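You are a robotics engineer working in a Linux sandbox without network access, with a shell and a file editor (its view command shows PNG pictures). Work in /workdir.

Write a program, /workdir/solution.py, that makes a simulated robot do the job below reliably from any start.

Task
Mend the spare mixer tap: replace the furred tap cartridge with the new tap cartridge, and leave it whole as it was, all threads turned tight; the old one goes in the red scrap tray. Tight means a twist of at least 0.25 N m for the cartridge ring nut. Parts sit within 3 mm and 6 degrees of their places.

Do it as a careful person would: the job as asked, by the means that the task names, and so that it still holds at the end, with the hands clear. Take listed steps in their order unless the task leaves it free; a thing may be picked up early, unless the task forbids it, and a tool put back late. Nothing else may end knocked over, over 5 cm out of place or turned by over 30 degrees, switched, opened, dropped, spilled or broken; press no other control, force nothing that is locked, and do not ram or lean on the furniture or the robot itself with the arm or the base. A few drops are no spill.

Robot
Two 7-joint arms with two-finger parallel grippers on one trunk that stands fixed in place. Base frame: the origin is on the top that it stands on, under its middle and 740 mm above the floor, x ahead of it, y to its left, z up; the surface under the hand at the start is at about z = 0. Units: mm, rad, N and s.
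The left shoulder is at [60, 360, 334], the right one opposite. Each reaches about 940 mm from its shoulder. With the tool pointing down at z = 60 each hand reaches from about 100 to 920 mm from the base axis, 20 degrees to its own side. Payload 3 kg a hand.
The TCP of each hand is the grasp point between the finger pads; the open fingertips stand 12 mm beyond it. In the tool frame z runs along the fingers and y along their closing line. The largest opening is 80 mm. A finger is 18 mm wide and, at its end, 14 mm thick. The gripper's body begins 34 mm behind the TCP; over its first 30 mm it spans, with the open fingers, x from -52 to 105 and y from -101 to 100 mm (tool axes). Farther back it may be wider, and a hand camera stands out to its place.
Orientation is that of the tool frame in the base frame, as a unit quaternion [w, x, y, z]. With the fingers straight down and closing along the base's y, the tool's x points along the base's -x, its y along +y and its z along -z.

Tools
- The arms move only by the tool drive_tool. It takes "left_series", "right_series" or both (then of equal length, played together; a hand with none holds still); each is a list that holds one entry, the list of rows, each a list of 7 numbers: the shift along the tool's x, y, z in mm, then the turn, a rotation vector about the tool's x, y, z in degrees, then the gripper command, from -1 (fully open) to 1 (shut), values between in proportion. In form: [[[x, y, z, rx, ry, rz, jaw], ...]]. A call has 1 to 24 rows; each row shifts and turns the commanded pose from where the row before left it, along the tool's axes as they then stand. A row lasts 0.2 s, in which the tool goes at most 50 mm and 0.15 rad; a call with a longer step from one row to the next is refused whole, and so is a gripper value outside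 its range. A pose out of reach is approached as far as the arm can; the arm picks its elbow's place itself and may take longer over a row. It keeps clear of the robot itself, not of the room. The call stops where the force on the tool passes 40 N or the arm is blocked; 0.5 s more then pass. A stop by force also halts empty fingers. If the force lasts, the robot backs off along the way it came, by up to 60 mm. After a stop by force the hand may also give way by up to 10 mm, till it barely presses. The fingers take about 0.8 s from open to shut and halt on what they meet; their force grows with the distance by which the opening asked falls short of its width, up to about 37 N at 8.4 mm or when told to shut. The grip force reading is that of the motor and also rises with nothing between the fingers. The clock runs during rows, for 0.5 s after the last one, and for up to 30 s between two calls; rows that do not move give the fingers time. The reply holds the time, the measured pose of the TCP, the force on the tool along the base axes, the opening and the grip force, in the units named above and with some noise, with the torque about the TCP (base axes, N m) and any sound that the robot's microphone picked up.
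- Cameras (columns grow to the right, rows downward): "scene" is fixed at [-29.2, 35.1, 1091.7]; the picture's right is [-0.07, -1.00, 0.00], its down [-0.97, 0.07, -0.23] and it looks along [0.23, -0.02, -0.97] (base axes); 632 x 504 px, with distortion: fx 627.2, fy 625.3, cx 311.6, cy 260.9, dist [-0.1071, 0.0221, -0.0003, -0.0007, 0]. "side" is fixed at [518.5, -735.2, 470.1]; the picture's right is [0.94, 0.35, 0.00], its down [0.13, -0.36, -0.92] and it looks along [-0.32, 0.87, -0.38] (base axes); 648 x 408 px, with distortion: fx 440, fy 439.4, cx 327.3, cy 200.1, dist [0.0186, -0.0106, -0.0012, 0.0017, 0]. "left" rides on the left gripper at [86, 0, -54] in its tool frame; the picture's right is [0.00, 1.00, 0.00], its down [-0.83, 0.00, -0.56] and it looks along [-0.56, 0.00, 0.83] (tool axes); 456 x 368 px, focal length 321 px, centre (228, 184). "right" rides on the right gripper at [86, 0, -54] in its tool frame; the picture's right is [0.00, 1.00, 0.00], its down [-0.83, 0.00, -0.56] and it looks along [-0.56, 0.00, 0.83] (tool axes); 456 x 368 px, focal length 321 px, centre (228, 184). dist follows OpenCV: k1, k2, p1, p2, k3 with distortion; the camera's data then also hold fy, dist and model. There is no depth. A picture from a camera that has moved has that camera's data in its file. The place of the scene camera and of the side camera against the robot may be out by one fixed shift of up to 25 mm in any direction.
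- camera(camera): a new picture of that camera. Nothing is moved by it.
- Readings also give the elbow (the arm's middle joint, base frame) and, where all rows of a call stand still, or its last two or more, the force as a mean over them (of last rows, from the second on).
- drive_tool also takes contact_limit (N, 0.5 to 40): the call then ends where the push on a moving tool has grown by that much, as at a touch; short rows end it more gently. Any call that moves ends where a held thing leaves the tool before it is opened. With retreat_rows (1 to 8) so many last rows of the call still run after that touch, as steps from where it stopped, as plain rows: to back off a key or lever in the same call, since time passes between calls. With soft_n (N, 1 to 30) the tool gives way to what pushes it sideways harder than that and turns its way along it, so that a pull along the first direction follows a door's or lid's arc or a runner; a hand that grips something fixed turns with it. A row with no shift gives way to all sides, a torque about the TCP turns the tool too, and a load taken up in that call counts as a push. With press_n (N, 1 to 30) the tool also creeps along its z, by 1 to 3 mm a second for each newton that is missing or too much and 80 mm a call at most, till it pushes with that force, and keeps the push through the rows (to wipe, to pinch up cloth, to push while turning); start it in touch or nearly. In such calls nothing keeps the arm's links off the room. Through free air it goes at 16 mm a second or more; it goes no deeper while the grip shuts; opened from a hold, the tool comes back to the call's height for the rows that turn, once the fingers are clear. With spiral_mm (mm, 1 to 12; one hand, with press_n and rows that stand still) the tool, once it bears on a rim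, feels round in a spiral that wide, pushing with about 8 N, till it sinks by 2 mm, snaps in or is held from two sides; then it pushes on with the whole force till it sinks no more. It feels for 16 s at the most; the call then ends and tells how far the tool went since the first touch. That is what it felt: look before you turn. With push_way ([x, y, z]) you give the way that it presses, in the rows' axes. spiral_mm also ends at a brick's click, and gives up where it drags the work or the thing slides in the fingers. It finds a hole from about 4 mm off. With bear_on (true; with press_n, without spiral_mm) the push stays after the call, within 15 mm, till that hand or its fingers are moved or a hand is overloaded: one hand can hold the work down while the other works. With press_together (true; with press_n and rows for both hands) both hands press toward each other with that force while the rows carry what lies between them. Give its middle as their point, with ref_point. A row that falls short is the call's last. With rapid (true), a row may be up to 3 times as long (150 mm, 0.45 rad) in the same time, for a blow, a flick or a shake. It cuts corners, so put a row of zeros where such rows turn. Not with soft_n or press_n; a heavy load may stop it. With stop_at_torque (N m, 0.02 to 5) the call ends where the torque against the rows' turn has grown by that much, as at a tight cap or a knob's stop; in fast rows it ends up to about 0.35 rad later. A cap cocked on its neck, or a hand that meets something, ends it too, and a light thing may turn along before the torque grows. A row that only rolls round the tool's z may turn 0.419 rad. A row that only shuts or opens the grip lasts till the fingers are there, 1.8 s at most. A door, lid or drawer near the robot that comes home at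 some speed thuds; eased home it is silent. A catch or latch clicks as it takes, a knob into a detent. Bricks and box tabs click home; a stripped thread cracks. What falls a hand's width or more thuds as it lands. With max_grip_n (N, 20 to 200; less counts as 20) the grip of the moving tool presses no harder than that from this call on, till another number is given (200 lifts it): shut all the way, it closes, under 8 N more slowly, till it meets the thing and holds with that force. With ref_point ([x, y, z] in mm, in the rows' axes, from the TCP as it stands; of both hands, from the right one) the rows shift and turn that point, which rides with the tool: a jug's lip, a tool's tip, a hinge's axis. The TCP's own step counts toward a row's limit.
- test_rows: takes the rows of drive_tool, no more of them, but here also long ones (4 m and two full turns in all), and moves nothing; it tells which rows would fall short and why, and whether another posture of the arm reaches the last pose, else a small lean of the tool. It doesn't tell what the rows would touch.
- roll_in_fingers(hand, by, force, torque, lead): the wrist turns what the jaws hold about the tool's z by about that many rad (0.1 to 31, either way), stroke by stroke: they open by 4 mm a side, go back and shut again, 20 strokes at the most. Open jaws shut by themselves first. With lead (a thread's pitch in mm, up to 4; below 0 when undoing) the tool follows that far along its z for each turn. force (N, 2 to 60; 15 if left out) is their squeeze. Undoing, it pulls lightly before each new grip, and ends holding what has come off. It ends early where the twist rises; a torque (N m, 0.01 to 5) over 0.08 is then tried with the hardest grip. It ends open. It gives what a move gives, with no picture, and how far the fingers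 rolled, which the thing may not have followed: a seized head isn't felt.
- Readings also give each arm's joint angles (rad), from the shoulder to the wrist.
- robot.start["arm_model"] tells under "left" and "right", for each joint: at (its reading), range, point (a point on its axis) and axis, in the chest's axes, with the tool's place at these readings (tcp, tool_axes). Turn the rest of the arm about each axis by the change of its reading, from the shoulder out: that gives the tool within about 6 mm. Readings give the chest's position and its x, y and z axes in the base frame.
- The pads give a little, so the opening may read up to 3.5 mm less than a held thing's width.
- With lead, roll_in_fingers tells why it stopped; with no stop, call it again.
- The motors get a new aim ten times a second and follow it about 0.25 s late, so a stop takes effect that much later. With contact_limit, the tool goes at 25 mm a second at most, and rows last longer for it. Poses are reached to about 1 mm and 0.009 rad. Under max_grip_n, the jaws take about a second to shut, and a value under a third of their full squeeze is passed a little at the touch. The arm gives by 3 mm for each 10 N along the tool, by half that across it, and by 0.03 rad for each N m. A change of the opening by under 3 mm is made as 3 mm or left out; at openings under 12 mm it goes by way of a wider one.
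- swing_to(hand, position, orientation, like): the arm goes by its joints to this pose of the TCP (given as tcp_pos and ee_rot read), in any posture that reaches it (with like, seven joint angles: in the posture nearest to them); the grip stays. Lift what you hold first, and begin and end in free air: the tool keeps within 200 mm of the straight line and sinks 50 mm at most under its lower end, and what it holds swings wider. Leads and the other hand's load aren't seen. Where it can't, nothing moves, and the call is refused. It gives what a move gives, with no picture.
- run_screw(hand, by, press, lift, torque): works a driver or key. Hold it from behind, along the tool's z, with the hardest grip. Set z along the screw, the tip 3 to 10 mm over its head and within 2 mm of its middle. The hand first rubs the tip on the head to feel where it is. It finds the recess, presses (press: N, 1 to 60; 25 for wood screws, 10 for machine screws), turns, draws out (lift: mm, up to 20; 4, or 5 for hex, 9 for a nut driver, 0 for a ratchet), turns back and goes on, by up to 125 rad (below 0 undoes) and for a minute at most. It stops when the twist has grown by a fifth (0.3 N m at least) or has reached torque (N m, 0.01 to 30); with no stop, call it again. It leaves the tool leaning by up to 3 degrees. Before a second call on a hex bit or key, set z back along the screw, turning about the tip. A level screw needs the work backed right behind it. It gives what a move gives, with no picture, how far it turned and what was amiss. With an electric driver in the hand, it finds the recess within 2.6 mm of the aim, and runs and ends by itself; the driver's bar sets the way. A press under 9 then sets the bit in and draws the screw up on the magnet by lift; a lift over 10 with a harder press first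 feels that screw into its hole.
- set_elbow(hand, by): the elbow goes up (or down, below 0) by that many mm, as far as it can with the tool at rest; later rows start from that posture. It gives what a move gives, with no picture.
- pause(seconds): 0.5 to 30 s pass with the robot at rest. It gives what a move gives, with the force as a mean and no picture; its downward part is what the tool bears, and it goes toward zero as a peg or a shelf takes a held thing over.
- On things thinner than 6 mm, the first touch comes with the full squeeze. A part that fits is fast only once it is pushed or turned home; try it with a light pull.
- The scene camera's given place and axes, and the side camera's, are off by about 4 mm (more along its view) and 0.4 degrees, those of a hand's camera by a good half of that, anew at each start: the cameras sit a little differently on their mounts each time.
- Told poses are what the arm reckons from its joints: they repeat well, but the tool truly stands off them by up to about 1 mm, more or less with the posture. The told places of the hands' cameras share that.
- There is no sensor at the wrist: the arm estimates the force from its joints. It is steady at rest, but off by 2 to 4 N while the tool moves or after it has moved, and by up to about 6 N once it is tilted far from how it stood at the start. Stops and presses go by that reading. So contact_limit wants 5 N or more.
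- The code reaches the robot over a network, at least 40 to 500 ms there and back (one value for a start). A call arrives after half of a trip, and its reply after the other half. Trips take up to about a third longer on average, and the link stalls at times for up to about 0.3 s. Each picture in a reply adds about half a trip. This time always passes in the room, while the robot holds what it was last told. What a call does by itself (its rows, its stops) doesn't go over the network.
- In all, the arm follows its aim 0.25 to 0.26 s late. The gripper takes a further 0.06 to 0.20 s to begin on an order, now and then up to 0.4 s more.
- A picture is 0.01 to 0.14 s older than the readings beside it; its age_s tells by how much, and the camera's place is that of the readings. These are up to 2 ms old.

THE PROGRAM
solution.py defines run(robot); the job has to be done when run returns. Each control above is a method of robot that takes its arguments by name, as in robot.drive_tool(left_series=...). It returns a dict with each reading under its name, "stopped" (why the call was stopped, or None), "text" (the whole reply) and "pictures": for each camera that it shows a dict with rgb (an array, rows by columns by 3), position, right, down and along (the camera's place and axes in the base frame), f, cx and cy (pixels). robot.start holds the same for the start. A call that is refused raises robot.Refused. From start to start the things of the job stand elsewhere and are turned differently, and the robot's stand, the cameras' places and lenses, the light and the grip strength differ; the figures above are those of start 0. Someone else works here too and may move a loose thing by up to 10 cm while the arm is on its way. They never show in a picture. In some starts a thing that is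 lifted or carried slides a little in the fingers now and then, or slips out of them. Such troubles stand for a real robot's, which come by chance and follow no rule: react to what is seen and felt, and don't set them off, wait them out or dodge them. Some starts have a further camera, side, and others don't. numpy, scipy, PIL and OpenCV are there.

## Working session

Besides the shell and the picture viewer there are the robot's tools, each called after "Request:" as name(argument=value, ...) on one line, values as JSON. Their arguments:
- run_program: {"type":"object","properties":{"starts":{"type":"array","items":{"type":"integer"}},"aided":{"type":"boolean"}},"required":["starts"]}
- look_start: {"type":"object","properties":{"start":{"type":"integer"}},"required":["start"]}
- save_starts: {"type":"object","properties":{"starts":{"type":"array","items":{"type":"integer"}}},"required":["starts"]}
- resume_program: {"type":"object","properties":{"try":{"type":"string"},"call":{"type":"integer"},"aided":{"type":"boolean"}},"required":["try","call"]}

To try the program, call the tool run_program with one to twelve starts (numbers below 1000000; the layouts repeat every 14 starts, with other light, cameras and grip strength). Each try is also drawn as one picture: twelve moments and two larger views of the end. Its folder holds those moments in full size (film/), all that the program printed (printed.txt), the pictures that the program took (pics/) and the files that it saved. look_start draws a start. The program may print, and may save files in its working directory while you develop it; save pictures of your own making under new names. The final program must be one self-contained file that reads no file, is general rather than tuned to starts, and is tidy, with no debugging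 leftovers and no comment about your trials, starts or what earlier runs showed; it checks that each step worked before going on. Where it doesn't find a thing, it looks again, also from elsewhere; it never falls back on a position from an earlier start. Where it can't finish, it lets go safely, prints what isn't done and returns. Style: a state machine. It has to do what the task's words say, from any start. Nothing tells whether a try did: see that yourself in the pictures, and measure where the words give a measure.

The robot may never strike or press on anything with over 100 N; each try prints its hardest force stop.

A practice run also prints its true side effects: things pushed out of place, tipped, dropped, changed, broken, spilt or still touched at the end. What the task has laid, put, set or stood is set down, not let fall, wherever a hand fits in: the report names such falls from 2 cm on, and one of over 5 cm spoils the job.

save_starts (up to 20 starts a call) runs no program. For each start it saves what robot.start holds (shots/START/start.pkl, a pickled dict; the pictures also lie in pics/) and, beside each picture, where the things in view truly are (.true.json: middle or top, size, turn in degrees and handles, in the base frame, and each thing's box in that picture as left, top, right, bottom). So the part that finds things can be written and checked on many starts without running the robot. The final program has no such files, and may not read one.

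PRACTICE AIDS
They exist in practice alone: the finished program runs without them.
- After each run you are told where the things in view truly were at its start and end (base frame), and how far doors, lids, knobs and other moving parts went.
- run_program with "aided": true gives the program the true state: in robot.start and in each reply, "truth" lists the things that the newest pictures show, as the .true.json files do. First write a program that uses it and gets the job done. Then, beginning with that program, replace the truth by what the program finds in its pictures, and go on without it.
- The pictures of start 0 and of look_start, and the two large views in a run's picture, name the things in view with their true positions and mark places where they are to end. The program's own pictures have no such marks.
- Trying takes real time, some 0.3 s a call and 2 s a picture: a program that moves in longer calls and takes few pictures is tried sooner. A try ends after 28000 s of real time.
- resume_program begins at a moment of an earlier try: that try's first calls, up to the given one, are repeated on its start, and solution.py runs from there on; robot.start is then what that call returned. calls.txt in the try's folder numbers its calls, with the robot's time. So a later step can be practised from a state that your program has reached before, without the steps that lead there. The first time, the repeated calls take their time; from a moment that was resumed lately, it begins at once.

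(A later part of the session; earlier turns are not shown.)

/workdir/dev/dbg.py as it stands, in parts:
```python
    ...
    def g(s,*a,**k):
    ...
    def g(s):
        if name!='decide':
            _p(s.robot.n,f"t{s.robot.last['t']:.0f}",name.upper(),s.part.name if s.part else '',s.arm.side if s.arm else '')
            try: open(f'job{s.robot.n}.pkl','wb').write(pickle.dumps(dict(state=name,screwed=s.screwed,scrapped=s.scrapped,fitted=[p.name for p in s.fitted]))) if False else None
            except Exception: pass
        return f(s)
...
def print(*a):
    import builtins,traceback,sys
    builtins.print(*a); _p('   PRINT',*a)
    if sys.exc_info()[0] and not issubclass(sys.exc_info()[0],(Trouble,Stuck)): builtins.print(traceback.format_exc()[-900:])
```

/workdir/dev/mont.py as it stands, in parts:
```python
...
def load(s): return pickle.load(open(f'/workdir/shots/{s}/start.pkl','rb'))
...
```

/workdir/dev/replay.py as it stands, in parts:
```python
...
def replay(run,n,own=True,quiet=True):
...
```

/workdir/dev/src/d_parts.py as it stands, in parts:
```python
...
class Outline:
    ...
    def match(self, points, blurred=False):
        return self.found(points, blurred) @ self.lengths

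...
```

```bash
cd /workdir; grep -n "" runs/058_start109/dbg.txt | sed -n 36,330p | cut -c1-170 | awk '/UNSCREW/{p=1} /TIGHTEN/{p=1} /PARK|FETCH|SEARCH|MOUNT|SCRAP|INSPECT/{p=0} p'
```

```text
52:67 t91 UNSCREW ring nut left
53:  68 drive l t92 [332.  542.  104.8] 40.1 0.3 F[0.9 1.6 0.8] Mz-0.07 o73.9 g0 q3 0.5  
54:  70 drive l t98 [352.4 338.2 162.2] -109.3 -0.1 F[-0.6  0.9 -1. ] Mz-0.02 o73.9 g0 q3 0.5  
55:  71 set_e l t99 [352.4 338.3 162.1] -109.1 0.0 F[-0.5  0.9 -1. ] Mz-0.02 o73.9 g0 q3 0.5  
56:  72 drive l t103 [351.9 338.1  97.5] -109.1 0.3 F[-1.6  1.2  0. ] Mz-0.08 o73.9 g0 q3 0.8  
57:  73 drive l t106 [353.2 337.7  98. ] -109.1 0.3 F[ 0.7  0.3 -0.9] Mz-0.08 o49.2 g41 q3 0.8  
58:  74 drive l t109 [356.1 340.6  97.9] 10.6 0.3 F[ 6.1  7.3 10.3] Mz-0.33 o49.2 g40 q3 1.2  
59:  75 drive l t110 [355.4 340.5  97.8] 11.0 0.1 F[-0.8  1.   0.3] Mz-0.12 o49.2 g42 q3 1.2  
60:  76 drive l t112 [355.4 340.6  97.8] 11.1 -0.0 F[ 0.6  1.5 -0. ] Mz-0.08 o66.1 g0 q3 1.2  
61:  77 drive l t114 [356.  340.   98.5] -109.7 -0.1 F[ 0.   1.6 -1.6] Mz-0.1 o66.1 g0 q3 0.7  
62:  78 drive l t115 [351.9 339.   97.3] -108.7 0.0 F[1.4 1.3 0.1] Mz-0.07 o66.1 g0 q3 0.8  
63:  79 drive l t118 [353.5 338.6  97.6] -108.8 -0.1 F[ 3.1 -0.   0.1] Mz-0.11 o49.2 g42 q3 0.8  
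64:  80 drive l t121 [354.9 340.5  98. ] 11.4 0.6 F[ 8.   9.5 -1.3] Mz-0.07 o49.4 g42 q3 1.2  
65:  81 drive l t122 [354.7 340.5  98.1] 11.2 0.6 F[10.3  8.1 -2.3] Mz0.07 o49.4 g42 q3 1.2  
66:  82 drive l t124 [354.6 340.5  98.2] 11.2 0.6 F[-1.3  1.3 -1.6] Mz0.14 o66.3 g0 q3 1.2  
67:  83 drive l t126 [351.5 338.4  97.5] -109.3 0.1 F[ 1.1  1.5 -1.2] Mz-0.12 o66.3 g0 q3 0.8  
68:  84 drive l t129 [353.4 338.5  97.7] -109.0 0.1 F[2.7 0.  0.8] Mz-0.08 o48.8 g42 q3 0.8  
69:  85 drive l t132 [354.9 340.5  98.5] 11.6 0.6 F[ 18.   10.9 -13.2] Mz0.08 o48.8 g43 q3 1.2  
70:  86 drive l t133 [354.7 340.4  98.6] 11.5 0.7 F[12.1  9.  -2.5] Mz0.03 o48.8 g42 q3 1.2  
71:  87 drive l t135 [354.6 340.4  98.5] 11.4 0.5 F[ 1.5  2.1 -0.9] Mz-0.07 o65.9 g0 q3 1.2  
72:  88 drive l t137 [351.8 339.2  97.9] -109.3 0.1 F[ 1.1  0.3 -0.3] Mz-0.04 o65.9 g0 q3 0.8  
73:  89 drive l t138 [352.6 337.6  98.9] -108.8 0.1 F[-0.9  0.7 -0.2] Mz-0.01 o65.9 g0 q3 0.8  
74:  90 drive l t141 [352.9 337.5  98.9] -109.0 0.1 F[ 1.1 -0.5  0. ] Mz0.01 o49.2 g41 q3 0.8  
75:  91 drive l t144 [355.9 340.5  99.5] 11.5 0.5 F[19.6 10.9 -9.7] Mz0.07 o49.2 g41 q3 1.3  
76:  92 drive l t145 [355.1 340.3  99.6] 11.4 0.5 F[10.2 11.3 -2.8] Mz-0.1 o49.2 g42 q3 1.3  
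77:  93 drive l t148 [354.7 340.3  99.7] 11.7 0.2 F[-0.2  0.6 -0.5] Mz-0.28 o66.1 g0 q3 1.3  
78:  94 drive l t150 [355.3 340.  100. ] -109.0 -0.3 F[ 0.7  1.2 -0.3] Mz0.03 o66.1 g0 q3 0.8  
79:  95 drive l t151 [352.5 339.   99. ] -108.6 0.1 F[-0.2  0.7 -1.5] Mz-0.05 o66.1 g0 q3 0.8  
80:  96 drive l t154 [353.4 338.8  99.7] -108.6 -0.1 F[2.3 1.9 0.1] Mz0.07 o49.2 g41 q3 0.8  
81:  97 drive l t157 [355.2 340.2  99.8] 11.4 0.8 F[14.7 10.3 -2.8] Mz-0.07 o49.2 g41 q3 1.3  
82:  98 drive l t158 [355.1 340.2 100. ] 11.4 0.9 F[13.4  8.3 -2.2] Mz-0.14 o49.2 g41 q3 1.3  
83:  99 drive l t160 [355.1 340.3 100. ] 11.4 0.7 F[ 1.2 -0.9  0.5] Mz-0.13 o66.3 g0 q3 1.3  
84:  100 drive l t162 [352.  338.5  99.5] -109.0 0.1 F[ 0.8 -1.  -0.9] Mz-0.02 o66.3 g0 q3 0.8  
85:  101 drive l t164 [353.2 338.2  99.8] -108.7 0.1 F[ 3.6  0.1 -0.3] Mz-0.06 o49.0 g42 q3 0.8  
86:  102 drive l t167 [355.4 340.4 100.3] 11.5 0.7 F[14.7  7.2 -1.5] Mz-0.06 o49.0 g42 q3 1.2  
87:  103 drive l t168 [355.3 340.4 100.4] 11.5 0.7 F[13.8  7.2 -1.1] Mz-0.04 o49.0 g42 q3 1.2  
88:  104 drive l t170 [355.3 340.4 100.3] 11.5 0.7 F[0.9 2.1 0.3] Mz-0.04 o65.9 g0 q3 1.2  
89:  105 drive l t172 [352.3 338.3  99.9] -109.1 0.2 F[-0.6  1.1 -0.9] Mz-0.07 o65.9 g0 q3 0.8  
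90:  106 drive l t175 [353.2 338.  100.2] -108.7 0.1 F[ 3.   0.4 -0.3] Mz-0.12 o49.0 g41 q3 0.8  
91:  107 drive l t178 [355.9 340.3 100.5] 11.2 0.4 F[13.7  5.5 -0.5] Mz-0.05 o49.0 g42 q3 1.2  
92:  108 drive l t179 [355.7 340.2 100.5] 11.2 0.5 F[12.9  7.1 -0.5] Mz-0.11 o49.0 g42 q3 1.2  
93:  109 drive l t182 [355.5 340.2 100.4] 11.2 0.3 F[1.1 0.4 1.5] Mz-0.02 o66.1 g0 q3 1.2  
94:  110 drive l t184 [352.1 338.3  99.6] -109.1 0.1 F[-0.1  0.4  1. ] Mz0.15 o66.1 g0 q3 0.8  
95:  111 drive l t185 [351.7 338.7 101.1] -108.6 0.0 F[0.4 1.1 0.2] Mz0.19 o66.1 g0 q3 0.8  
96:  112 drive l t188 [353.3 338.  101.1] -108.6 -0.0 F[ 3.9  0.4 -0.4] Mz0.22 o49.2 g40 q3 0.8  
97:  113 drive l t191 [354.9 340.4 101.6] 11.4 0.3 F[8.9 7.8 1.8] Mz-0.14 o49.4 g42 q3 1.2  
98:  114 drive l t192 [354.3 340.  101.5] 11.3 0.5 F[  8.    8.3 -14. ] Mz-0.19 o49.2 g41 q3 1.2 stopped in row 3 (left hand): the force on the tool passed i ['stops so f
99:   PRINT unscrew: the left arm was stopped: stopped in row 3 (left hand): the force on the tool passed its limit at 43 N (the readings are from after the stop); the co
100:114 t192 RECOVER ring nut left
101:  115 drive l t193 [354.3 340.  101.5] 11.2 0.5 F[ 0.2  2.1 -0.8] Mz-0.04 o49.4 g42 q3 1.2  ['stops so far: 1, the hardest at 43 N']
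102:  116 drive l t196 [354.2 340.  101.6] 11.2 0.3 F[ 1.3  1.2 -0.8] Mz0.04 o65.4 g0 q3 1.2  ['stops so far: 1, the hardest at 43 N']
103:  117 drive l t197 [354.3 339.7 132.3] 11.7 0.5 F[ 0.6  1.  -0.7] Mz-0.34 o65.4 g0 q3 1.1  ['stops so far: 1, the hardest at 43 N']
104:  118 drive l t200 [354.2 339.9 172.3] 11.6 0.6 F[0.1 1.7 0. ] Mz0.05 o65.4 g0 q3 1.0  ['stops so far: 1, the hardest at 43 N']
105:118 t200 UNSCREW ring nut left
106:  119 drive l t201 [354.3 339.9 172.2] 11.6 0.4 F[0.1 1.7 0.1] Mz0.07 o74.5 g0 q3 1.0  ['stops so far: 1, the hardest at 43 N']
107:  120 set_e l t203 [354.2 340.  172.1] 11.7 0.3 F[ 0.3  1.  -2.5] Mz0.12 o74.5 g0 q3 0.5  ['stops so far: 1, the hardest at 43 N']
108:  122 drive l t207 [352.8 338.1 161.3] -109.1 -0.1 F[ 1.  -0.4  0.3] Mz0.01 o74.5 g0 q3 0.6  ['stops so far: 1, the hardest at 43 N']
109:  123 set_e l t208 [352.7 338.2 161.3] -109.0 -0.1 F[ 1.  -0.3  0.3] Mz0.0 o74.5 g0 q3 0.6  ['stops so far: 1, the hardest at 43 N']
110:  124 drive l t210 [352.4 338.5 165.7] -109.4 -0.1 F[ 1.8  0.3 -1.8] Mz-0.01 o74.5 g0 q3 0.5  ['stops so far: 1, the hardest at 43 N']
111:  125 drive l t214 [352.2 338.7 101.4] -109.4 -0.2 F[1.1 2.  0.1] Mz0.2 o74.5 g0 q3 0.8  ['stops so far: 1, the hardest at 43 N']
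112:  126 drive l t217 [353.2 338.5 101.7] -109.4 -0.2 F[2.6 1.9 0.6] Mz0.13 o49.0 g42 q3 0.8  ['stops so far: 1, the hardest at 43 N']
113:  127 drive l t220 [355.1 340.4 102. ] 11.0 0.3 F[18.  11.3 -6.4] Mz0.08 o49.0 g42 q3 1.2  ['stops so far: 1, the hardest at 43 N']
114:  128 drive l t221 [354.4 340.1 101.8] 10.9 0.3 F[ 16.7  11.3 -21.6] Mz-0.06 o48.8 g41 q3 1.2 stopped in row 3 (left hand): the force on the tool passed i ['stops so 
115:   PRINT unscrew: the left arm was stopped: stopped in row 3 (left hand): the force on the tool passed its limit at 46 N (the readings are from after the stop); the c
116:128 t221 RECOVER ring nut left
117:  129 drive l t222 [354.5 340.1 101.8] 10.9 0.4 F[ 0.5  2.7 -0.4] Mz0.11 o48.8 g42 q3 1.2  ['stops so far: 2, the hardest at 46 N']
118:  130 drive l t224 [354.4 340.  101.7] 10.8 0.7 F[-0.7  1.6 -0.7] Mz0.06 o65.0 g0 q3 1.2  ['stops so far: 2, the hardest at 46 N']
119:  131 drive l t226 [354.4 339.7 133.2] 10.8 0.7 F[ 0.7  1.4 -1.3] Mz0.04 o65.0 g0 q3 1.1  ['stops so far: 2, the hardest at 46 N']
120:  132 drive l t228 [354.4 339.5 173. ] 10.8 0.7 F[ 0.   2.5 -0.9] Mz-0.06 o65.0 g0 q3 1.0  ['stops so far: 2, the hardest at 46 N']
121:132 t228 UNSCREW ring nut left
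122:  133 drive l t230 [353.9 339.7 172.9] 10.8 0.7 F[ 0.2  1.9 -1.4] Mz0.01 o73.9 g0 q3 1.0  ['stops so far: 2, the hardest at 46 N']
123:  134 set_e l t231 [354.  340.3 172.5] 10.8 0.6 F[ 0.6  0.8 -0.9] Mz-0.02 o73.9 g0 q3 0.5  ['stops so far: 2, the hardest at 46 N']
124:  136 drive l t236 [352.5 338.2 157.9] -109.5 -0.1 F[ 2.1  0.9 -0.7] Mz0.0 o73.9 g0 q3 0.6  ['stops so far: 2, the hardest at 46 N']
125:  137 set_e l t237 [352.5 338.  157.9] -109.2 -0.1 F[ 2.1  0.9 -0.7] Mz0.02 o73.9 g0 q3 0.6  ['stops so far: 2, the hardest at 46 N']
126:  138 drive l t238 [351.7 338.1 167.3] -109.3 0.0 F[ 2.   0.1 -0.3] Mz0.0 o73.9 g0 q3 0.6  ['stops so far: 2, the hardest at 46 N']
127:  139 drive l t242 [351.7 337.7 102.9] -109.2 -0.1 F[0.9 0.3 0.3] Mz0.07 o73.9 g0 q3 0.8  ['stops so far: 2, the hardest at 46 N']
128:  140 drive l t243 [352.4 339.2 101.4] -109.2 -0.1 F[0.6 2.7 1.1] Mz0.02 o73.9 g0 q3 0.8  ['stops so far: 2, the hardest at 46 N']
129:  141 drive l t244 [351.9 338.1 101.4] -109.2 -0.1 F[0.  1.4 0.5] Mz-0.01 o73.9 g0 q3 0.8  ['stops so far: 2, the hardest at 46 N']
130:  142 drive l t247 [353.1 338.  101.5] -109.4 0.3 F[ 2.4 -0.5  0.3] Mz0.0 o49.2 g42 q3 0.8  ['stops so far: 2, the hardest at 46 N']
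131:  143 drive l t250 [355.8 340.2 102.7] 10.9 0.8 F[15.   8.2 -0.5] Mz-0.04 o49.2 g42 q3 1.3  ['stops so far: 2, the hardest at 46 N']
132:  144 drive l t252 [354.4 339.1 107.4] 10.8 0.6 F[ 6.4  5.9 -2.1] Mz-0.02 o49.2 g42 q3 1.2  ['stops so far: 2, the hardest at 46 N']
133:  145 drive l t256 [351.9 338.4 159.1] 10.8 -0.1 F[ 0.1  0.7 -1.1] Mz0.01 o49.2 g42 q3 1.0  ['stops so far: 2, the hardest at 46 N']
134:  146 pic left ['lift', 'unscrew'] 
135:    146 see_held  [ 2.4 -0.6 14.4] up 0.6 share 0.08
```

```bash
cd /workdir; grep -n "" runs/058_start109/dbg.txt | cut -c1-150 | sed 's/\[.stops so.*//' | awk '/TIGHTEN/{p=1} /PARK|FETCH|SEARCH|MOUNT|SCRAP|INSPECT/{p=0} p'; grep -n "calib\|tap " runs/058_start109/dbg.txt | head -5
```

```text
335:308 t544 TIGHTEN ring nut left
336:  309 drive l t546 [352.3 340.  166. ] 11.0 -0.0 F[ 1.3  1.1 -1.7] Mz-0.2 o75.0 g0 q3 -0.7  
337:  310 set_e l t547 [352.4 340.  165.9] 11.0 -0.0 F[ 0.2  1.  -1.1] Mz-0.11 o75.0 g0 q3 -0.6  ['left hand out of reach, approached as far as the ar
338:  312 drive l t548 [352.  339.  166.1] 11.0 -0.0 F[ 0.1  1.7 -1.8] Mz-0.1 o75.0 g0 q3 -0.6  
339:  313 set_e l t550 [352.  339.  166.1] 11.0 -0.0 F[ 0.1  1.7 -1.9] Mz-0.11 o75.0 g0 q3 -0.6  ['left hand out of reach, approached as far as the ar
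340:  314 drive l t554 [352.6 338.1 101.8] 11.0 -0.0 F[ 1.6 -0.   1.3] Mz0.02 o75.0 g0 q3 -0.8  
341:  315 drive l t556 [352.2 339.2 101.6] 11.0 -0.0 F[1.5 3.1 0.2] Mz0.05 o49.0 g42 q3 -0.8  
342:  316 drive l t560 [354.2 340.8 100.9] -108.8 -0.0 F[5.2 8.  5.8] Mz-0.07 o49.0 g42 q3 -1.2  
343:  317 drive l t560 [354.2 340.8 100.9] -108.8 -0.0 F[ 7.4  6.5 -0.9] Mz-0.05 o49.0 g42 q3 -1.2  
344:  318 drive l t562 [354.2 340.9 100.8] -108.7 -0.0 F[ 0.8 -0.9 -0.8] Mz-0.08 o66.1 g0 q3 -1.2  
345:  319 drive l t564 [352.6 338.3 101.1] 11.3 0.1 F[ 0.6  0.5 -0.7] Mz-0.1 o66.1 g0 q3 -0.8  
346:  320 drive l t567 [352.1 339.3 101.1] 11.1 0.0 F[ 1.5  3.5 -1. ] Mz-0.06 o48.6 g43 q3 -0.8  
347:  321 drive l t571 [354.3 341.  100.5] -108.8 0.1 F[ 4.2 11.3  3.9] Mz-0.03 o48.6 g43 q3 -1.2  
348:  322 drive l t572 [354.3 341.  100.5] -108.8 0.1 F[ 6.9 10.5 -2.2] Mz0.05 o48.6 g42 q3 -1.2  
349:  323 drive l t574 [354.4 341.  100.5] -109.0 0.1 F[ 0.3  1.9 -2. ] Mz0.02 o65.7 g0 q3 -1.2  
350:  324 drive l t576 [352.5 338.2 100.2] 11.0 -0.1 F[ 1.6  0.1 -2.1] Mz0.08 o65.7 g0 q3 -0.8  
351:  325 drive l t579 [352.2 339.3 100.4] 10.8 0.0 F[ 0.8  3.1 -1.1] Mz0.09 o49.2 g42 q3 -0.8  
352:  326 drive l t582 [354.3 341.2  99.7] -109.0 -0.2 F[ 7.5 12.5 -0.2] Mz0.15 o49.2 g42 q3 -1.2  
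353:  327 drive l t583 [354.3 341.2  99.7] -109.0 -0.2 F[ 8.3 12.1 -2.2] Mz0.11 o49.2 g42 q3 -1.2  
354:  328 drive l t585 [354.4 341.2  99.7] -109.0 -0.2 F[ 0.4  1.1 -2.2] Mz0.11 o66.1 g0 q3 -1.2  
355:  329 drive l t587 [351.9 338.6  99.8] 11.1 0.1 F[1.2 1.2 0.6] Mz-0.13 o66.1 g0 q3 -0.8  
356:  330 drive l t590 [352.  339.1  99.9] 11.0 0.0 F[0.9 4.8 1.1] Mz-0.15 o49.2 g42 q3 -0.8  
357:  331 drive l t594 [354.4 341.5  99.1] -109.1 -0.1 F[ 5.7 10.7  2.4] Mz-0.11 o49.2 g42 q3 -1.2  
358:  332 drive l t595 [354.4 341.5  99.1] -109.0 -0.1 F[ 7.8 10.9 -0.5] Mz-0.07 o49.2 g42 q3 -1.2  
359:  333 drive l t596 [354.5 341.5  99. ] -109.2 -0.1 F[-0.7 -0.2 -0.1] Mz-0.07 o66.1 g0 q3 -1.2  
360:  334 drive l t598 [352.1 338.3  98.8] 11.4 0.0 F[ 1.9  0.8 -0.1] Mz0.08 o66.1 g0 q3 -0.8  
361:  335 drive l t601 [352.1 339.3  98.9] 10.9 0.0 F[-0.   4.2  0.3] Mz0.16 o48.6 g43 q3 -0.8  
362:  336 drive l t604 [354.5 341.2  98.6] -109.0 -0.1 F[ 6.4 14.7  3.4] Mz-0.15 o48.6 g43 q3 -1.2  
363:  337 drive l t605 [354.5 341.2  98.6] -109.0 -0.2 F[ 9.6 11.  -1.1] Mz-0.09 o48.6 g43 q3 -1.2  
364:  338 drive l t607 [354.5 341.2  98.6] -109.0 -0.2 F[-0.8  1.  -1.1] Mz-0.12 o65.7 g0 q3 -1.2  
365:  339 drive l t609 [351.8 338.5  98.2] 11.3 0.0 F[ 0.2  2.  -2. ] Mz0.05 o65.7 g0 q3 -0.8  
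366:  340 drive l t611 [353.2 338.  100.1] 10.3 0.1 F[ 1.4  1.  -1.2] Mz0.03 o65.7 g0 q3 -0.8  
367:  341 drive l t612 [351.9 338.2  99.6] 10.9 0.0 F[ 1.1  2.  -2. ] Mz-0.05 o65.7 g0 q3 -0.8  
368:  342 drive l t614 [351.9 339.3  99.5] 10.6 0.0 F[ 1.2  3.7 -1.8] Mz-0.11 o49.0 g41 q3 -0.8  
369:  343 drive l t618 [354.4 341.4  98.7] -109.1 -0.1 F[ 5.8 12.8  1.2] Mz0.15 o49.0 g42 q3 -1.2  
370:  344 drive l t619 [354.4 341.4  98.7] -109.1 -0.1 F[ 7.7 12.6 -1.1] Mz0.15 o49.0 g42 q3 -1.2  
371:  345 drive l t622 [354.4 341.4  98.7] -109.2 -0.1 F[ 1.   0.6 -0.8] Mz0.04 o66.1 g0 q3 -1.2  
372:  346 drive l t624 [351.5 338.1  98.6] 11.0 -0.4 F[-0.4 -1.1  0.5] Mz-0.1 o66.1 g0 q3 -0.8  
373:  347 drive l t626 [351.5 339.2  98.6] 11.0 -0.4 F[-0.8  2.4  0.9] Mz-0.19 o49.2 g41 q3 -0.8  
374:  348 drive l t631 [354.5 341.7  97.9] -109.1 0.1 F[ 9.3 12.2  1.5] Mz-0.1 o49.2 g41 q3 -1.2  
375:  349 drive l t632 [354.5 341.7  97.9] -109.1 0.1 F[ 9.6 12.5 -1. ] Mz-0.02 o49.2 g41 q3 -1.2  
376:  350 drive l t634 [354.5 341.7  97.8] -109.1 0.1 F[ 1.6  0.8 -1.1] Mz-0.06 o66.1 g0 q3 -1.2  
377:  351 drive l t636 [351.3 338.8  97.6] 11.4 0.0 F[ 1.2  1.  -2.2] Mz0.03 o66.1 g0 q3 -0.8  
378:  352 drive l t637 [352.6 338.2  98.8] 10.2 0.0 F[-0.1 -0.4 -1.4] Mz0.01 o66.1 g0 q3 -0.8  
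379:  353 drive l t640 [352.2 339.3  98.6] 10.3 -0.1 F[-0.9  3.2 -1.1] Mz-0.07 o48.6 g42 q3 -0.8  
380:  354 drive l t643 [354.2 340.9  98. ] -109.4 -0.1 F[ 3.  14.8  2.4] Mz-0.01 o48.6 g42 q3 -1.2  
381:  355 drive l t644 [354.2 340.8  98. ] -109.5 -0.2 F[ 3.8 14.6 -1.2] Mz-0.05 o48.6 g42 q3 -1.2  
382:  356 drive l t646 [353.1 341.6  98. ] -109.6 -0.1 F[-1.6  1.6  1.6] Mz-0.11 o53.0 g0 q3 -1.2 stopped in row 1 (left hand): the force on the tool 
383:   PRINT tighten: the left arm was stopped: stopped in row 1 (left hand): the force on the tool passed its limit at 67 N (the readings are from af
384:356 t646 RECOVER ring nut left
385:  357 drive l t647 [353.8 341.4  98. ] -109.6 -0.1 F[-1.9  0.2  0.1] Mz-0.13 o65.5 g0 q3 -1.2  
386:  358 drive l t648 [353.8 341.4  98. ] -109.6 -0.1 F[-2.   0.2  0. ] Mz-0.13 o79.6 g0 q3 -1.2  
387:  359 drive l t650 [353.7 341.  127.9] -109.6 -0.1 F[ 1.2 -0.6  0.3] Mz-0.07 o79.6 g0 q3 -1.1  
388:  360 drive l t652 [353.2 341.3 168.1] -109.7 -0.0 F[ 0.1  1.8 -1.7] Mz-0.06 o79.6 g0 q3 -1.0  
389:360 t652 TIGHTEN ring nut left
390:  361 drive l t654 [353.2 341.2 168. ] -109.7 -0.0 F[ 0.1  1.8 -1.8] Mz-0.05 o73.5 g0 q3 -1.0  
391:  362 set_e l t655 [353.8 341.1 168.1] -109.6 -0.1 F[0.3 0.1 0. ] Mz-0.11 o73.5 g0 q3 -0.7  ['left hand out of reach, approached as far as the arm
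392:  364 drive l t660 [352.9 338.2 163.3] 10.8 -0.1 F[ 0.   2.  -2.7] Mz-0.09 o73.5 g0 q3 -0.5  
393:  365 set_e l t661 [352.9 338.2 163.3] 10.6 -0.1 F[ 0.   1.9 -2.8] Mz-0.09 o73.5 g0 q3 -0.5  
394:  366 drive l t665 [352.9 338.4  98.4] 10.6 -0.1 F[ 1.8  0.6 -1.1] Mz0.0 o73.5 g0 q3 -0.8  
395:  367 drive l t666 [352.9 338.4  98.4] 10.6 -0.1 F[ 1.9  0.8 -1.2] Mz0.01 o73.5 g0 q3 -0.8  
396:  368 drive l t667 [352.1 337.8  97. ] 11.1 -0.1 F[ 0.1  0.5 -0.3] Mz-0.04 o73.5 g0 q3 -0.8  
397:  369 drive l t670 [351.  339.   97.3] 11.5 0.0 F[-0.2  3.5 -0.8] Mz0.07 o49.2 g41 q3 -0.8  
398:  370 drive l t672 [351.5 341.2  96.8] -38.3 0.0 F[ 1.5 14.2 -0.2] Mz0.13 o49.2 g41 q3 -1.0  
399:  371 drive l t673 [351.5 341.2  96.8] -38.4 -0.1 F[ 1.8 12.6 -0.8] Mz0.11 o49.2 g42 q3 -1.0  
400:  372 drive l t675 [351.5 341.3  96.8] -38.3 -0.1 F[-0.1  1.7 -0.1] Mz0.05 o66.1 g0 q3 -1.0  
401:  373 drive l t676 [351.2 337.7  97.8] 11.5 0.3 F[ 1.8  1.8 -1.2] Mz-0.11 o66.1 g0 q3 -0.8  
402:  374 drive l t678 [351.7 338.9  97.2] 10.6 0.2 F[ 2.2  0.8 -1.1] Mz-0.09 o66.1 g0 q3 -0.8  
403:  375 drive l t680 [352.4 339.2  97.1] 10.4 0.1 F[ 1.3  3.6 -0.9] Mz-0.03 o49.2 g42 q3 -0.9  
404:  376 roll_ l t704 [353.5 340.   96.5] -72.9 0.2 F[ 1.2  0.3 -2.2] Mz0.05 o74.9 g0 q3 -1.1 the twist at the wrist rose to the torque asked for ['s
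405:    376 roll True  
406:  377 drive l t706 [353.5 340.   96.4] -72.9 0.2 F[ 1.4  0.  -2.1] Mz0.06 o79.8 g0 q3 -1.1  
407:  378 drive l t707 [353.7 340.3 131.8] -73.0 0.2 F[ 0.6  1.8 -1.2] Mz0.03 o79.8 g0 q3 -1.0  
408:  379 drive l t708 [353.1 340.2 161.9] -73.0 0.1 F[ 0.8 -1.4 -3. ] Mz-0.05 o79.8 g0 q3 -0.9  
409:  380 set_e l t710 [353.5 340.2 161.6] -73.0 0.1 F[-0.5 -0.1 -1.8] Mz-0.12 o79.8 g0 q3 -0.7  ['left hand out of reach, approached as far as the ar
410:  381 pic left ['check_seat', 'g'] 
411:    381 see_on_tap  [352.1 338.4  83.5] 45.7 share 0.30
412:    381 check_seat True  share 0.30
33:    52 see_on_tap  [352.6 338.3 113.5] 45.8 share 0.45
155:    164 see_on_tap  [352.4 338.5  61. ] 45.7 share 0.35
208:    208 see_on_tap  [352.1 339.1  61.5] 45.7 share 0.47
333:    308 see_on_tap  [351.7 338.1  88.5] 45.7 share 0.52
411:    381 see_on_tap  [352.1 338.4  83.5] 45.7 share 0.30
```

```bash
cd /workdir; sed -n 30,51p runs/058_start109/dbg.txt | cut -c1-200; cat dev/dbg.py; sed -n '/^def calibrate/,/^def /p' dev/src/d_parts.py
```

```text
  49 drive l t54 [356.1 338.5 173.8] -112.2 0.1 F[ 1.2  0.2 -0.1] Mz0.1 o68.0 g0 q3 -0.2  
  51 drive l t58 [352.2 338.6 191.8] 21.8 -0.0 F[-0.6  1.1 -2.8] Mz-0.23 o68.0 g0 q3 0.3  
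  52 pic left ['see_again', 'g'] 
    52 see_on_tap  [352.6 338.3 113.5] 45.8 share 0.45
    52 see_again True lever [352.2 338.3 113.5] h46 t0 share 0.45
  53 drive l t64 [352.4 338.2 126.8] 21.6 -0.0 F[-0.   2.8  0.4] Mz-0.1 o68.0 g0 q3 0.7  
  54 drive l t65 [352.9 338.3 127.9] 21.6 -0.0 F[0.1 2.8 0.7] Mz-0.11 o68.0 g0 q3 0.7  
  55 drive l t68 [352.5 339.3 127.9] 21.7 -0.0 F[1.  5.3 1.2] Mz-0.13 o42.0 g43 q3 0.7  
  56 drive l t71 [352.1 338.  161.1] 21.6 -0.0 F[ 0.1  0.7 -2.9] Mz0.0 o42.0 g43 q3 0.7  ['heard: pop']
  57 pic left ['lift', 'fetch'] 
    57 see_held  [ 0.6 -0.3 13.4] up -0.0 share 0.05
57 t71 PARK lever left
  58 set_e l t75 [352.2 338.1 161. ] 21.7 -0.0 F[ 0.2  0.1 -1.3] Mz0.01 o42.0 g43 q3 0.7  ['left hand out of reach, approached as far as the arm can: row 1']
  60 drive l t78 [331.7 542.4 161. ] 40.1 0.1 F[ 1.1  1.4 -2.5] Mz0.0 o42.0 g43 q3 0.4  
  61 drive l t80 [332.3 542.4  53. ] 40.1 0.3 F[ 1.4  4.4 -1.2] Mz-0.02 o42.0 g43 q3 0.2  
  62 pic left ['touch_down', 'park'] 
    62 see_held  [ 0.6  0.3 13. ] up -0.0 share 0.08
  63 drive l t84 [332.1 542.6  14.3] 40.1 0.2 F[ 0.2 -0.2  1.5] Mz0.03 o42.0 g43 q3 -0.1  
  64 drive l t87 [332.1 542.5  14.2] 40.1 0.2 F[ 1.4 -0.5 -0.8] Mz0.01 o68.0 g0 q3 -0.1  
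  65 drive l t88 [332.4 542.1  48. ] 40.2 0.1 F[-0.3  0.7 -1.1] Mz-0.08 o68.0 g0 q3 0.2  
  66 drive l t90 [332.7 543.3 104.1] 40.1 0.3 F[ 0.5  1.5 -0.7] Mz-0.11 o68.0 g0 q3 0.5  
  67 drive l t91 [332.  542.  104.9] 40.1 0.3 F[0.9 1.6 0.7] Mz-0.08 o68.0 g0 q3 0.5  

# ---- dev only
VERBOSE=False
NAMES={LEVER:'mixer lever',NUT:'cartridge ring nut',OLD:'furred tap cartridge',NEW:'new tap cartridge'}
def _p(*a): open('dbg.txt','a').write(' '.join(str(x) for x in a)+'\n')
_fit=fit
def _wrap(name,cls=Job):
    f=getattr(cls,name)
    def g(s,*a,**k):
        n=s.robot.n; r=f(s,*a,**k)
        ex=''
        if name=='see_held': ex=f'{s.hold.lie.foot} up {s.hold.upright_pitch:.1f}'
        if name=='see_tap': ex=f'{r.foot-s.tap.foot}'
        if name in('see_again','confirm'): l=r if name=='confirm' else s.lies.get(a[0]); ex=f'{a[0].name} {l.foot} h{l.heading:.0f} t{l.tilt:.0f}' if l else ''
        if name=='guesses': ex=str([(f.foot.round().tolist(),round(f.tilt)) for f in r])
        if name=='see_on_tap': ex=f'{r.foot} {r.heading:.1f}' if r else 'none'
        _p('   ',s.robot.n,name,r if isinstance(r,(bool,np.bool_)) else '',ex,f'share {LAST[0].share:.2f}' if cls is Job else ''); return r
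    setattr(cls,name,g)
LAST=[Fit(None,0,0)]
def fit(*a,**k):
    LAST[0]=_fit(*a,**k); return LAST[0]
for _n in 'see_held see_on_tap see_again confirm guesses check_seat shows_in_tray'.split(): _wrap(_n)
for _n in 'roll make_room'.split(): _wrap(_n,Arm)
_yw=Job.yaw_window
def _y(s,*a): r=_yw(s,*a); _p('    window',a,np.array(r)); return r
Job.yaw_window=_y
def _state(name):
    f=getattr(Job,name)
    def g(s):
        if name!='decide':
            _p(s.robot.n,f"t{s.robot.last['t']:.0f}",name.upper(),s.part.name if s.part else '',s.arm.side if s.arm else '')
            try: open(f'job{s.robot.n}.pkl','wb').write(pickle.dumps(dict(state=name,screwed=s.screwed,scrapped=s.scrapped,fitted=[p.name for p in s.fitted]))) if False else None
            except Exception: pass
        return f(s)
    setattr(Job,name,g)
for _s in State:
    if _s is not State.DONE: _state(_s.name.lower())
def run(robot):
    Job(Spy(robot,VERBOSE)).run()
    import resource; _p('PEAK MB',resource.getrusage(0).ru_maxrss//1024,resource.getrlimit(resource.RLIMIT_AS))
_rl=Job.rate_lever_turns
def _r(s): r=_rl(s); _p('    lever turns',r); return r
Job.rate_lever_turns=_r
_bo=best_of
def best_of(f): LAST[0]=_bo(f); return LAST[0]
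def print(*a):
    import builtins,traceback,sys
    builtins.print(*a); _p('   PRINT',*a)
    if sys.exc_info()[0] and not issubclass(sys.exc_info()[0],(Trouble,Stuck)): builtins.print(traceback.format_exc()[-900:])
def calibrate(solids, lie, views):
    """From views all round a standing thing, find both where it stands and the error of the camera's mount."""
    def placed(values):
        for view in views:
            view.correct(values[3:])
        return Lie.standing(lie.foot[:2] + values[:2], 0.0, lie.heading + values[2])

    def cost(values, outlines, blurred):
        lie = placed(values)
        return 10 * ((values[3:] / MOUNT_ERROR) ** 2).sum() - sum(o.match(lie.at(o.places), blurred) for o in outlines)

    values, _ = polish(np.zeros(9), lambda x: [Outline(solids, placed(x), view) for view in views], cost)
    return placed(values), values[3:]


# ------------------------------------------------------------------------------------- parts

class Part:
    """A round part. Its heights count from its foot."""

    def __init__(self, name, solids, seat, grips, balls, tipping, falls):
        self.name, self.solids = name, solids
        self.seat = seat                            # the height of its foot when it is home in the tap
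        self.grips = grips                          # heights at which the TCP may hold it, with its width there
        self.grip, self.width = grips[0]
        self.balls = np.array(balls, float)         # x, y, z, radius: they enclose it
        self.tipping = tipping                      # the tilt up to which it falls back on its foot
        self.falls = falls                          # how else it may rest: roll, dip, headings worth trying
        self.middle = self.balls[0, :3]
        self.skin = np.vstack([solid.places for solid in solids])

    def lowest(self, lie):
        return lie.at(self.skin)[:, 2].min()

    def rests(self, place, z):
        """The ways in which it may rest at a place, on a level surface at height z."""
        for roll, dip, headings in [(0, 0, 48 if len(self.solids) > 1 else 1)] + self.falls:
            for heading in np.arange(headings) * 360 / headings:
                lie = Lie((0, 0, 0), Rotation.from_euler("xyz", [roll, dip, heading], degrees=True).as_matrix())
                yield Lie(point(place - lie.at(self.middle), z - self.lowest(lie)), lie.axes)


TAP = [Solid([(0, 18), (26.8, 18), (23.2, 22), (23.2, 78.2), (20.5, 78.2), (20.5, 94.5), (19, 94.5),
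              (19, 61), (0, 61)]),
       Solid([(0, 0), (1, 0), (1, 6.5), (0, 6.5)], half=(77.9, 57.7)),
       Solid([(0, 6.5), (11.9, 6.5), (11.9, 13), (10.7, 16.1), (8.1, 17.9), (0, 18)], half=(37.4, 33))]
CARTRIDGE = [(17.4, 34.3), (16.6, 35.1), (12, 35.1), (12, 47.8), (10.8, 49), (4.7, 49), (4.7, 66), (3.6, 67.5), (0, 68)]
LEVER = Part("lever",
             [Solid([(0, 0), (20.7, 0), (20.4, 22.4), (17.2, 24.8), (12, 26.8), (0, 27.5)]),
              Solid([(0, 22.5), (9.2, 22.5), (10.7, 24), (10.7, 25.3), (9.2, 26.8), (0, 26.8)],
                    half=(28.4, 0), ahead=49.1, slope=0.12)],
             seat=113.5, grips=[(14.3, 42.0), (4.0, 42.0)], tipping=42,
             falls=[(180, -3, 48), (90, 7, 48), (-90, 7, 48)],
             balls=[(0, 0, 14, 24), (38, 0, 24, 13), (58, 0, 26, 13), (78, 0, 28, 13)])
NUT = Part("ring nut",
           [Solid([(21.5, 13.5), (21.5, 0), (24.7, 0), (24.9, 11), (23.6, 16), (20.5, 20.5), (17, 24), (12.5, 24.5),
                   (12.5, 13.5), (21.5, 13.5), (21.5, 13)])],
           seat=84.0, grips=[(13.3, 50.0), (8.0, 50.0)], tipping=57, falls=[(180, 0, 1), (90, 0, 24)],
           balls=[(0, 0, 12, 27)])
OLD = Part("old cartridge", [Solid([(0, 0), (16.5, 0), (17.4, 1.1)] + CARTRIDGE)],
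           seat=61.0, grips=[(50.3, 24.0), (52.8, 24.0), (20.0, 35.0)], tipping=28, falls=[(90, 0, 36)],
           balls=[(0, 0, 18, 23), (0, 0, 54, 20)])
NEW = Part("new cartridge", [Solid([(0, 0), (16.5, 0), (17.3, 1.1), (17.3, 8.7), (17.4, 8.7)] + CARTRIDGE)],
           seat=OLD.seat, grips=OLD.grips, tipping=OLD.tipping, falls=OLD.falls, balls=OLD.balls)
MOUTH, STEM_TOP = 95.0, 129.0
THREAD_PITCH, THREAD_TURN = 1.5, 1080.0


def assembly(parts):
```

```bash
cd /workdir; cat > /tmp/j.py <<'E'
import pickle,sys,numpy as np
np.set_printoptions(precision=3,suppress=True,linewidth=200)
f=open(sys.argv[1]+'/replay.pkl','rb'); st=pickle.load(f); n=0
want=eval(sys.argv[2])
if len(sys.argv)>3: print([j['range'] for j in st['arm_model']['left']['joints']] if 'joints' in st['arm_model']['left'] else st['arm_model']['left'])
while True:
    try: name,kw,r=pickle.load(f)
    except EOFError: break
    n+=1
    if n in want and name!='camera' and name!='test_rows':
        print(n,name[:6],r['t'],np.array(r['left_joint angles']),np.array(r['left_elbow']),r['left_tcp_pos'],r['left_wrist_force'])
        if r['stopped']: print(r['text'][:900]); print(kw)
E
python3 /tmp/j.py runs/058_start109 "[72,73,74,75,76,77,112,113,114,115,127,128,352,353,354,355,356,357]" 1
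```

```text
{'at': [-0.22585, -0.58591, -0.06632, 2.39599, -0.03246, 1.32889, -0.27506], 'range': [[-2.86234, 2.86234], [-1.72788, 1.72788], [-2.86234, 2.86234], [0.10472, 3.03687], [-2.86234, 2.86234], [-0.57596, 3.12414], [-3.64774, 2.07694]], 'point': [[60.0, 360.0, 0.0], [60.0, 360.0, 0.0], [-110.3, 320.9, 263.3], [-44.7, 341.6, 308.9], [332.6, 450.1, 297.6], [332.6, 450.1, 297.6], [417.7, 473.4, 190.7]], 'axis': [[0.0, 0.0, -1.0], [-0.224, 0.9746, 0.0], [0.5389, 0.1239, -0.8332], [-0.2773, 0.9601, -0.0366], [-0.9355, -0.2611, 0.2379], [-0.2701, 0.9628, -0.0051], [-0.003, 0.0044, 1.0]], 'slides': [False, False, False, False, False, False, False], 'tcp': [418.0, 473.0, 90.7], 'tool_axes': [[-1.0, 0.0015, -0.003], [0.0015, 1.0, -0.0044], [0.003, -0.0044, -1.0]]}
72 drive_ 102.6 [-0.539 -0.183  0.773  3.032  0.506  0.276 -2.168] [ 90.  311.  654.9] [351.9, 338.1, 97.5] [-1.9, 1.4, -0.1]
73 drive_ 105.5 [-0.541 -0.182  0.775  3.03   0.503  0.274 -2.166] [ 91.  310.9 654.8] [353.2, 337.7, 98.0] [2.1, -0.5, -1.3]
74 drive_ 108.6 [-0.885 -0.26   1.197  2.995  0.805  0.337 -0.29 ] [ 86. 271. 647.] [356.1, 340.6, 97.9] [6.1, 7.3, 10.3]
75 drive_ 110.2 [-0.887 -0.265  1.201  2.995  0.801  0.344 -0.276] [ 84.9 269.  647.1] [355.4, 340.5, 97.8] [-3.4, 2.2, -2.3]
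76 drive_ 112.0 [-0.887 -0.264  1.197  2.993  0.803  0.346 -0.278] [ 86.  269.9 646.9] [355.4, 340.6, 97.8] [1.1, 2.2, -0.2]
77 drive_ 114.1 [-0.513 -0.171  0.726  3.03   0.456  0.258 -2.149] [ 93.1 316.  655.9] [356.0, 340.0, 98.5] [0.0, 1.6, -1.6]
112 drive_ 187.7 [-0.583 -0.209  0.836  3.028  0.562  0.295 -2.196] [ 84. 303. 655.] [353.3, 338.0, 101.1] [5.4, 0.2, -0.6]
113 drive_ 190.7 [-0.909 -0.319  1.248  2.988  0.901  0.389 -0.339] [ 76.  253.1 641.8] [354.9, 340.4, 101.6] [8.9, 7.8, 1.8]
114 drive_ 192.0 [-0.906 -0.321  1.25   2.99   0.901  0.387 -0.335] [ 74.9 253.1 641.9] [354.3, 340.0, 101.5] [-7.4, 0.2, 14.3]
t: 192.0
left_tcp_pos: [354.3, 340.0, 101.5]
left_ee_rot: [0.004, -0.098, 0.995, 0.001]
left_wrist_force: [-7.4, 0.2, 14.3]
left_mean force: [7.99, 8.33, -13.96]
left_ft_torque: [0.7, 0.0, -0.19]
left_opening: 49.2
left_gripper_force: 41.1
left_joint angles: [-0.906, -0.321, 1.25, 2.99, 0.901, 0.387, -0.335]
left_elbow: [74.9, 253.1, 641.9]
right_tcp_pos: [381.1, -89.9, 429.6]
right_ee_rot: [0.0, -0.343, 0.939, 0.0]
right_wrist_force: [0.2, 0.4, 1.3]
right_mean force: [2.79, 2.12, 1.36]
right_ft_torque: [-0.06, 0.29, -0.09]
right_opening: 80.0
right_gripper_force: 0.0
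right_joint angles: [0.674, -0.442, 0.021, 2.271, 0.01, 1.312, -0.009]
right_elbow: [12.0, -396.0, 655.0]
left joints allow a turn about the tool's z of: [3.491, -2.618]
chest position: [-0.2, -0.2, 334.0]
chest axes: [[1.0, 0.0001, 0.0003], [-0.0001, 1.0, 0.0003], [-0.0003, -0.0003, 1.0]]
stops so far: 1, the hardest at 43
{'left_series': [[[0.0, 0.0, -4.5, 0.0, 0.0, 0.0, 1.0], [0.0, 0.0, 0.0, 0.0, 0.0, 0.0, 1.0], [0.0, 0.0, 0.0, 0.0, 0.0, 0.0, 1.0], [0.0, 0.0, 0.0, 0.0, 0.0, 0.0, 1.0]]]}
115 drive_ 193.2 [-0.906 -0.321  1.248  2.99   0.901  0.387 -0.337] [ 74.9 253.1 641.9] [354.3, 340.0, 101.5] [-5.2, -1.1, 16.3]
127 drive_ 219.7 [-0.892 -0.318  1.23   2.99   0.881  0.387 -0.33 ] [ 75.  255.1 643. ] [355.1, 340.4, 102.0] [18.0, 11.3, -6.4]
128 drive_ 221.0 [-0.89  -0.316  1.227  2.991  0.883  0.386 -0.333] [ 75.  255.1 643. ] [354.4, 340.1, 101.8] [1.6, 2.1, 3.7]
t: 221.0
left_tcp_pos: [354.4, 340.1, 101.8]
left_ee_rot: [0.003, -0.095, 0.995, -0.001]
left_wrist_force: [1.6, 2.1, 3.7]
left_mean force: [16.69, 11.32, -21.65]
left_ft_torque: [0.76, 0.26, -0.06]
left_opening: 48.8
left_gripper_force: 41.4
left_joint angles: [-0.89, -0.316, 1.227, 2.991, 0.883, 0.386, -0.333]
left_elbow: [75.0, 255.1, 643.0]
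right_tcp_pos: [381.0, -89.9, 429.7]
right_ee_rot: [0.0, -0.343, 0.939, 0.001]
right_wrist_force: [-1.3, 0.5, 1.0]
right_mean force: [-0.06, 1.16, 0.45]
right_ft_torque: [0.08, 0.05, -0.21]
right_opening: 80.0
right_gripper_force: 0.1
right_joint angles: [0.674, -0.442, 0.021, 2.271, 0.01, 1.312, -0.009]
right_elbow: [12.0, -396.0, 655.0]
left joints allow a turn about the tool's z of: [3.491, -2.618]
chest position: [-0.2, -0.2, 334.0]
chest axes: [[1.0, 0.0, 0.0], [0.0, 1.0, 0.0002], [0.0, -0.0002, 1.0]]
stops so far: 2, the hardest at 46 N
stop
{'left_series': [[[0.0, 0.0, -4.5, 0.0, 0.0, 0.0, 1.0], [0.0, 0.0, 0.0, 0.0, 0.0, 0.0, 1.0], [0.0, 0.0, 0.0, 0.0, 0.0, 0.0, 1.0], [0.0, 0.0, 0.0, 0.0, 0.0, 0.0, 1.0]]]}
352 drive_ 636.9 [ 0.696 -0.188 -0.785  3.032 -0.508  0.278  0.59 ] [ 96.  405.8 654.9] [352.6, 338.2, 98.8] [-0.1, -0.4, -1.4]
353 drive_ 639.8 [ 0.693 -0.188 -0.785  3.032 -0.51   0.279  0.588] [ 96.  405.8 654.9] [352.2, 339.3, 98.6] [-1.3, 4.7, -1.2]
354 drive_ 642.9 [ 1.037 -0.279 -1.232  2.993 -0.85   0.354 -1.274] [ 96.1 452.  644.9] [354.2, 340.9, 98.0] [3.0, 14.8, 2.4]
355 drive_ 643.9 [ 1.037 -0.279 -1.23   2.993 -0.85   0.356 -1.278] [ 96.1 452.  644.9] [354.2, 340.8, 98.0] [3.8, 14.6, -1.2]
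356 drive_ 645.5 [ 1.03  -0.283 -1.229  2.995 -0.853  0.358 -1.278] [ 95.  452.9 644.9] [353.1, 341.6, 98.0] [-1.8, 0.3, -0.3]
t: 645.5
left_tcp_pos: [353.1, 341.6, 98.0]
left_ee_rot: [0.0, 0.817, 0.576, 0.001]
left_wrist_force: [-1.8, 0.3, -0.3]
left_mean force: [-1.64, 1.57, 1.55]
left_ft_torque: [0.07, -0.07, -0.11]
left_opening: 53.0
left_gripper_force: 0.1
left_joint angles: [1.03, -0.283, -1.229, 2.995, -0.853, 0.358, -1.278]
left_elbow: [95.0, 452.9, 644.9]
right_tcp_pos: [381.3, -89.8, 429.6]
right_ee_rot: [0.0, -0.343, 0.939, 0.0]
right_wrist_force: [0.0, 0.5, -0.5]
right_mean force: [0.18, 0.88, -1.02]
right_ft_torque: [0.01, 0.06, 0.02]
right_opening: 80.0
right_gripper_force: 0.1
right_joint angles: [0.668, -0.442, 0.026, 2.271, 0.012, 1.312, -0.01]
right_elbow: [11.0, -396.1, 655.0]
left joints allow a turn about the tool's z of: [0.175, -3.665]
chest position: [-0.1, -0.1, 334.0]
chest axes: [[1.0, -0.0001, 0.0], [0.0001, 1.0, 0.0], [0.0, 0.0, 1.0]]
stops so far: 3, the hardest at 67 N
stopped in r
{'left_series': [[[0.0, 0.0, 0.0, 0.0, 0.0, 0.0, -0.6499999999999999], [0.0, 0.0, 0.0, 0.0, 0.0, 0.0, -0.6499999999999999]]]}
357 drive_ 647.0 [ 1.033 -0.283 -1.229  2.993 -0.85   0.358 -1.279] [ 95.  452.9 644.9] [353.8, 341.4, 98.0] [-2.1, 0.2, 0.1]
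```

```bash
cd /workdir; grep -l "force on the tool passed" runs/*/printed.txt | tail -30; for d in runs/05[3-8]*; do n=$(grep -c "force on the tool passed" $d/printed.txt); [ "$n" != 0 ] && echo $d && grep "force on the tool passed" $d/printed.txt | cut -c1-140; done
```

```text
runs/007_start0/printed.txt
runs/027_start29/printed.txt
runs/027_start34/printed.txt
runs/027_start39/printed.txt
runs/031_start33/printed.txt
runs/033_start29/printed.txt
runs/039_start48/printed.txt
runs/042_start42/printed.txt
runs/049_start58/printed.txt
runs/051_start58/printed.txt
runs/055_start81/printed.txt
runs/058_start109/printed.txt
runs/055_start81
tighten: the left arm was stopped: stopped in row 1 (left hand): the force on the tool passed its limit at 40 N (the readings are from after
runs/058_start109
unscrew: the left arm was stopped: stopped in row 3 (left hand): the force on the tool passed its limit at 43 N (the readings are from after
unscrew: the left arm was stopped: stopped in row 3 (left hand): the force on the tool passed its limit at 46 N (the readings are from after
tighten: the left arm was stopped: stopped in row 1 (left hand): the force on the tool passed its limit at 67 N (the readings are from after
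```

```bash
cd /workdir; cat > dev/lat.py <<'E'
import re,sys,glob,numpy as np
for d in sorted(sum([glob.glob(f'/workdir/runs/{a}*') for a in sys.argv[1:]],[])):
    st='';out={'UNSCREW':[],'TIGHTEN':[]};prev=None
    for l in open(d+'/dbg.txt'):
        m=re.match(r'\d+ t\d+ ([A-Z_]+)',l)
        if m: st=m[1]
        m=re.match(r'\s+\d+ drive (\w) t\d+ \[(.*?)\] (\S+) (\S+) F\[(.*?)\] Mz\S+ o(\S+) g(\d+)',l)
        if m and st in out:
            yaw=float(m[3]);F=np.array(m[5].split(),float)
            if prev is not None and abs((yaw-prev+180)%360-180)>25 and int(m[7])>20: out[st].append(round(float(np.hypot(*F[:2]))))
            prev=yaw;side=m[1]
    print(d.split('/')[-1],side,out['UNSCREW'],out['TIGHTEN'])
E
python3 dev/lat.py 058 055 054
```

```text
054_start71 l [9, 7, 7, 9, 0, 1, 1, 8, 6, 5] []
054_start81 l [7, 1, 4, 4, 1, 2, 4, 1, 2, 1] [3, 4, 7, 5, 5, 1, 4, 5, 3]
054_start82 r [4, 2, 4, 1, 0, 1, 3, 2, 3, 3, 3, 3, 5, 4, 1] [1, 3, 2, 4, 4, 2, 2, 2, 4, 2, 5, 3, 2, 1]
054_start83 r [4, 5, 5, 6, 5, 5, 4, 3, 5, 1] [4, 1, 2, 1, 2, 3, 3, 3, 3]
055_start57 l [4, 7, 6, 6, 6, 6, 4, 5, 6, 1] [3, 2, 4, 6, 4, 8, 3, 7, 6]
055_start71 l [9, 4, 15, 6, 10, 5, 5, 10, 4] [4, 6, 7, 7, 3, 6, 3, 9, 4]
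055_start79 r [2, 1, 0, 1, 7, 4, 6, 5, 3, 3] [3, 5, 2, 7, 6, 3, 3, 3, 4]
055_start81 l [12, 5, 4, 5, 0, 1, 2, 2, 4, 2] [3, 2, 3, 1, 1, 1, 1, 1, 3]
058_start100 r [2, 3, 5, 2, 6, 5, 3, 2, 2, 3, 2, 4, 4, 3, 2] [3, 3, 2, 3, 3, 3, 2, 4, 2, 3, 3, 3, 1, 4]
058_start101 r [5, 6, 2, 2, 4, 8, 7, 4, 5, 6, 3, 1, 0, 3, 3] [6, 5, 6, 6, 7, 8, 3, 4, 5, 10, 5, 10, 5, 8]
058_start102 r [1, 3, 3, 7, 6, 8, 2, 1, 4, 3, 1, 3, 3, 1, 1] [3, 1, 1, 2, 2, 1, 1, 2, 1, 2, 3, 2, 4, 2]
058_start103 r [10, 11, 11, 13, 8, 12, 6, 7, 4, 2] [11, 7, 7, 7, 9, 8, 12, 8, 12]
058_start104 r [3, 6, 4, 5, 5, 6, 1, 3, 3, 3] [7, 2, 6, 6, 3, 4, 6, 3, 1]
058_start105 r [6, 5, 3, 5, 4, 5, 5, 7, 5, 4] [7, 7, 9, 6, 7, 3, 7, 3, 6]
058_start106 r [2, 4, 4, 4, 3, 3, 1, 0, 2, 3] [4, 8, 5, 7, 9, 7, 5, 5, 4]
058_start107 r [1, 2, 6, 8, 6, 7, 5, 5, 5, 6] [4, 2, 5, 5, 6, 4, 6, 3, 2]
058_start108 r [6, 5, 3, 3, 5, 7, 7, 6, 7, 5] [4, 3, 1, 3, 1, 6, 1, 7, 2]
058_start109 l [10, 12, 21, 22, 18, 16, 15, 12, 21, 17] [10, 12, 15, 12, 16, 14, 15, 15, 14]
058_start111 r [6, 5, 4, 4, 5, 3, 1, 1, 4, 5, 3] [6, 3, 3, 4, 2, 2, 3, 3, 2]
058_start99 l [7, 5, 4, 4, 4, 4, 4, 5, 4, 2] [5, 7, 8, 7, 6, 5, 6, 5, 5]
```

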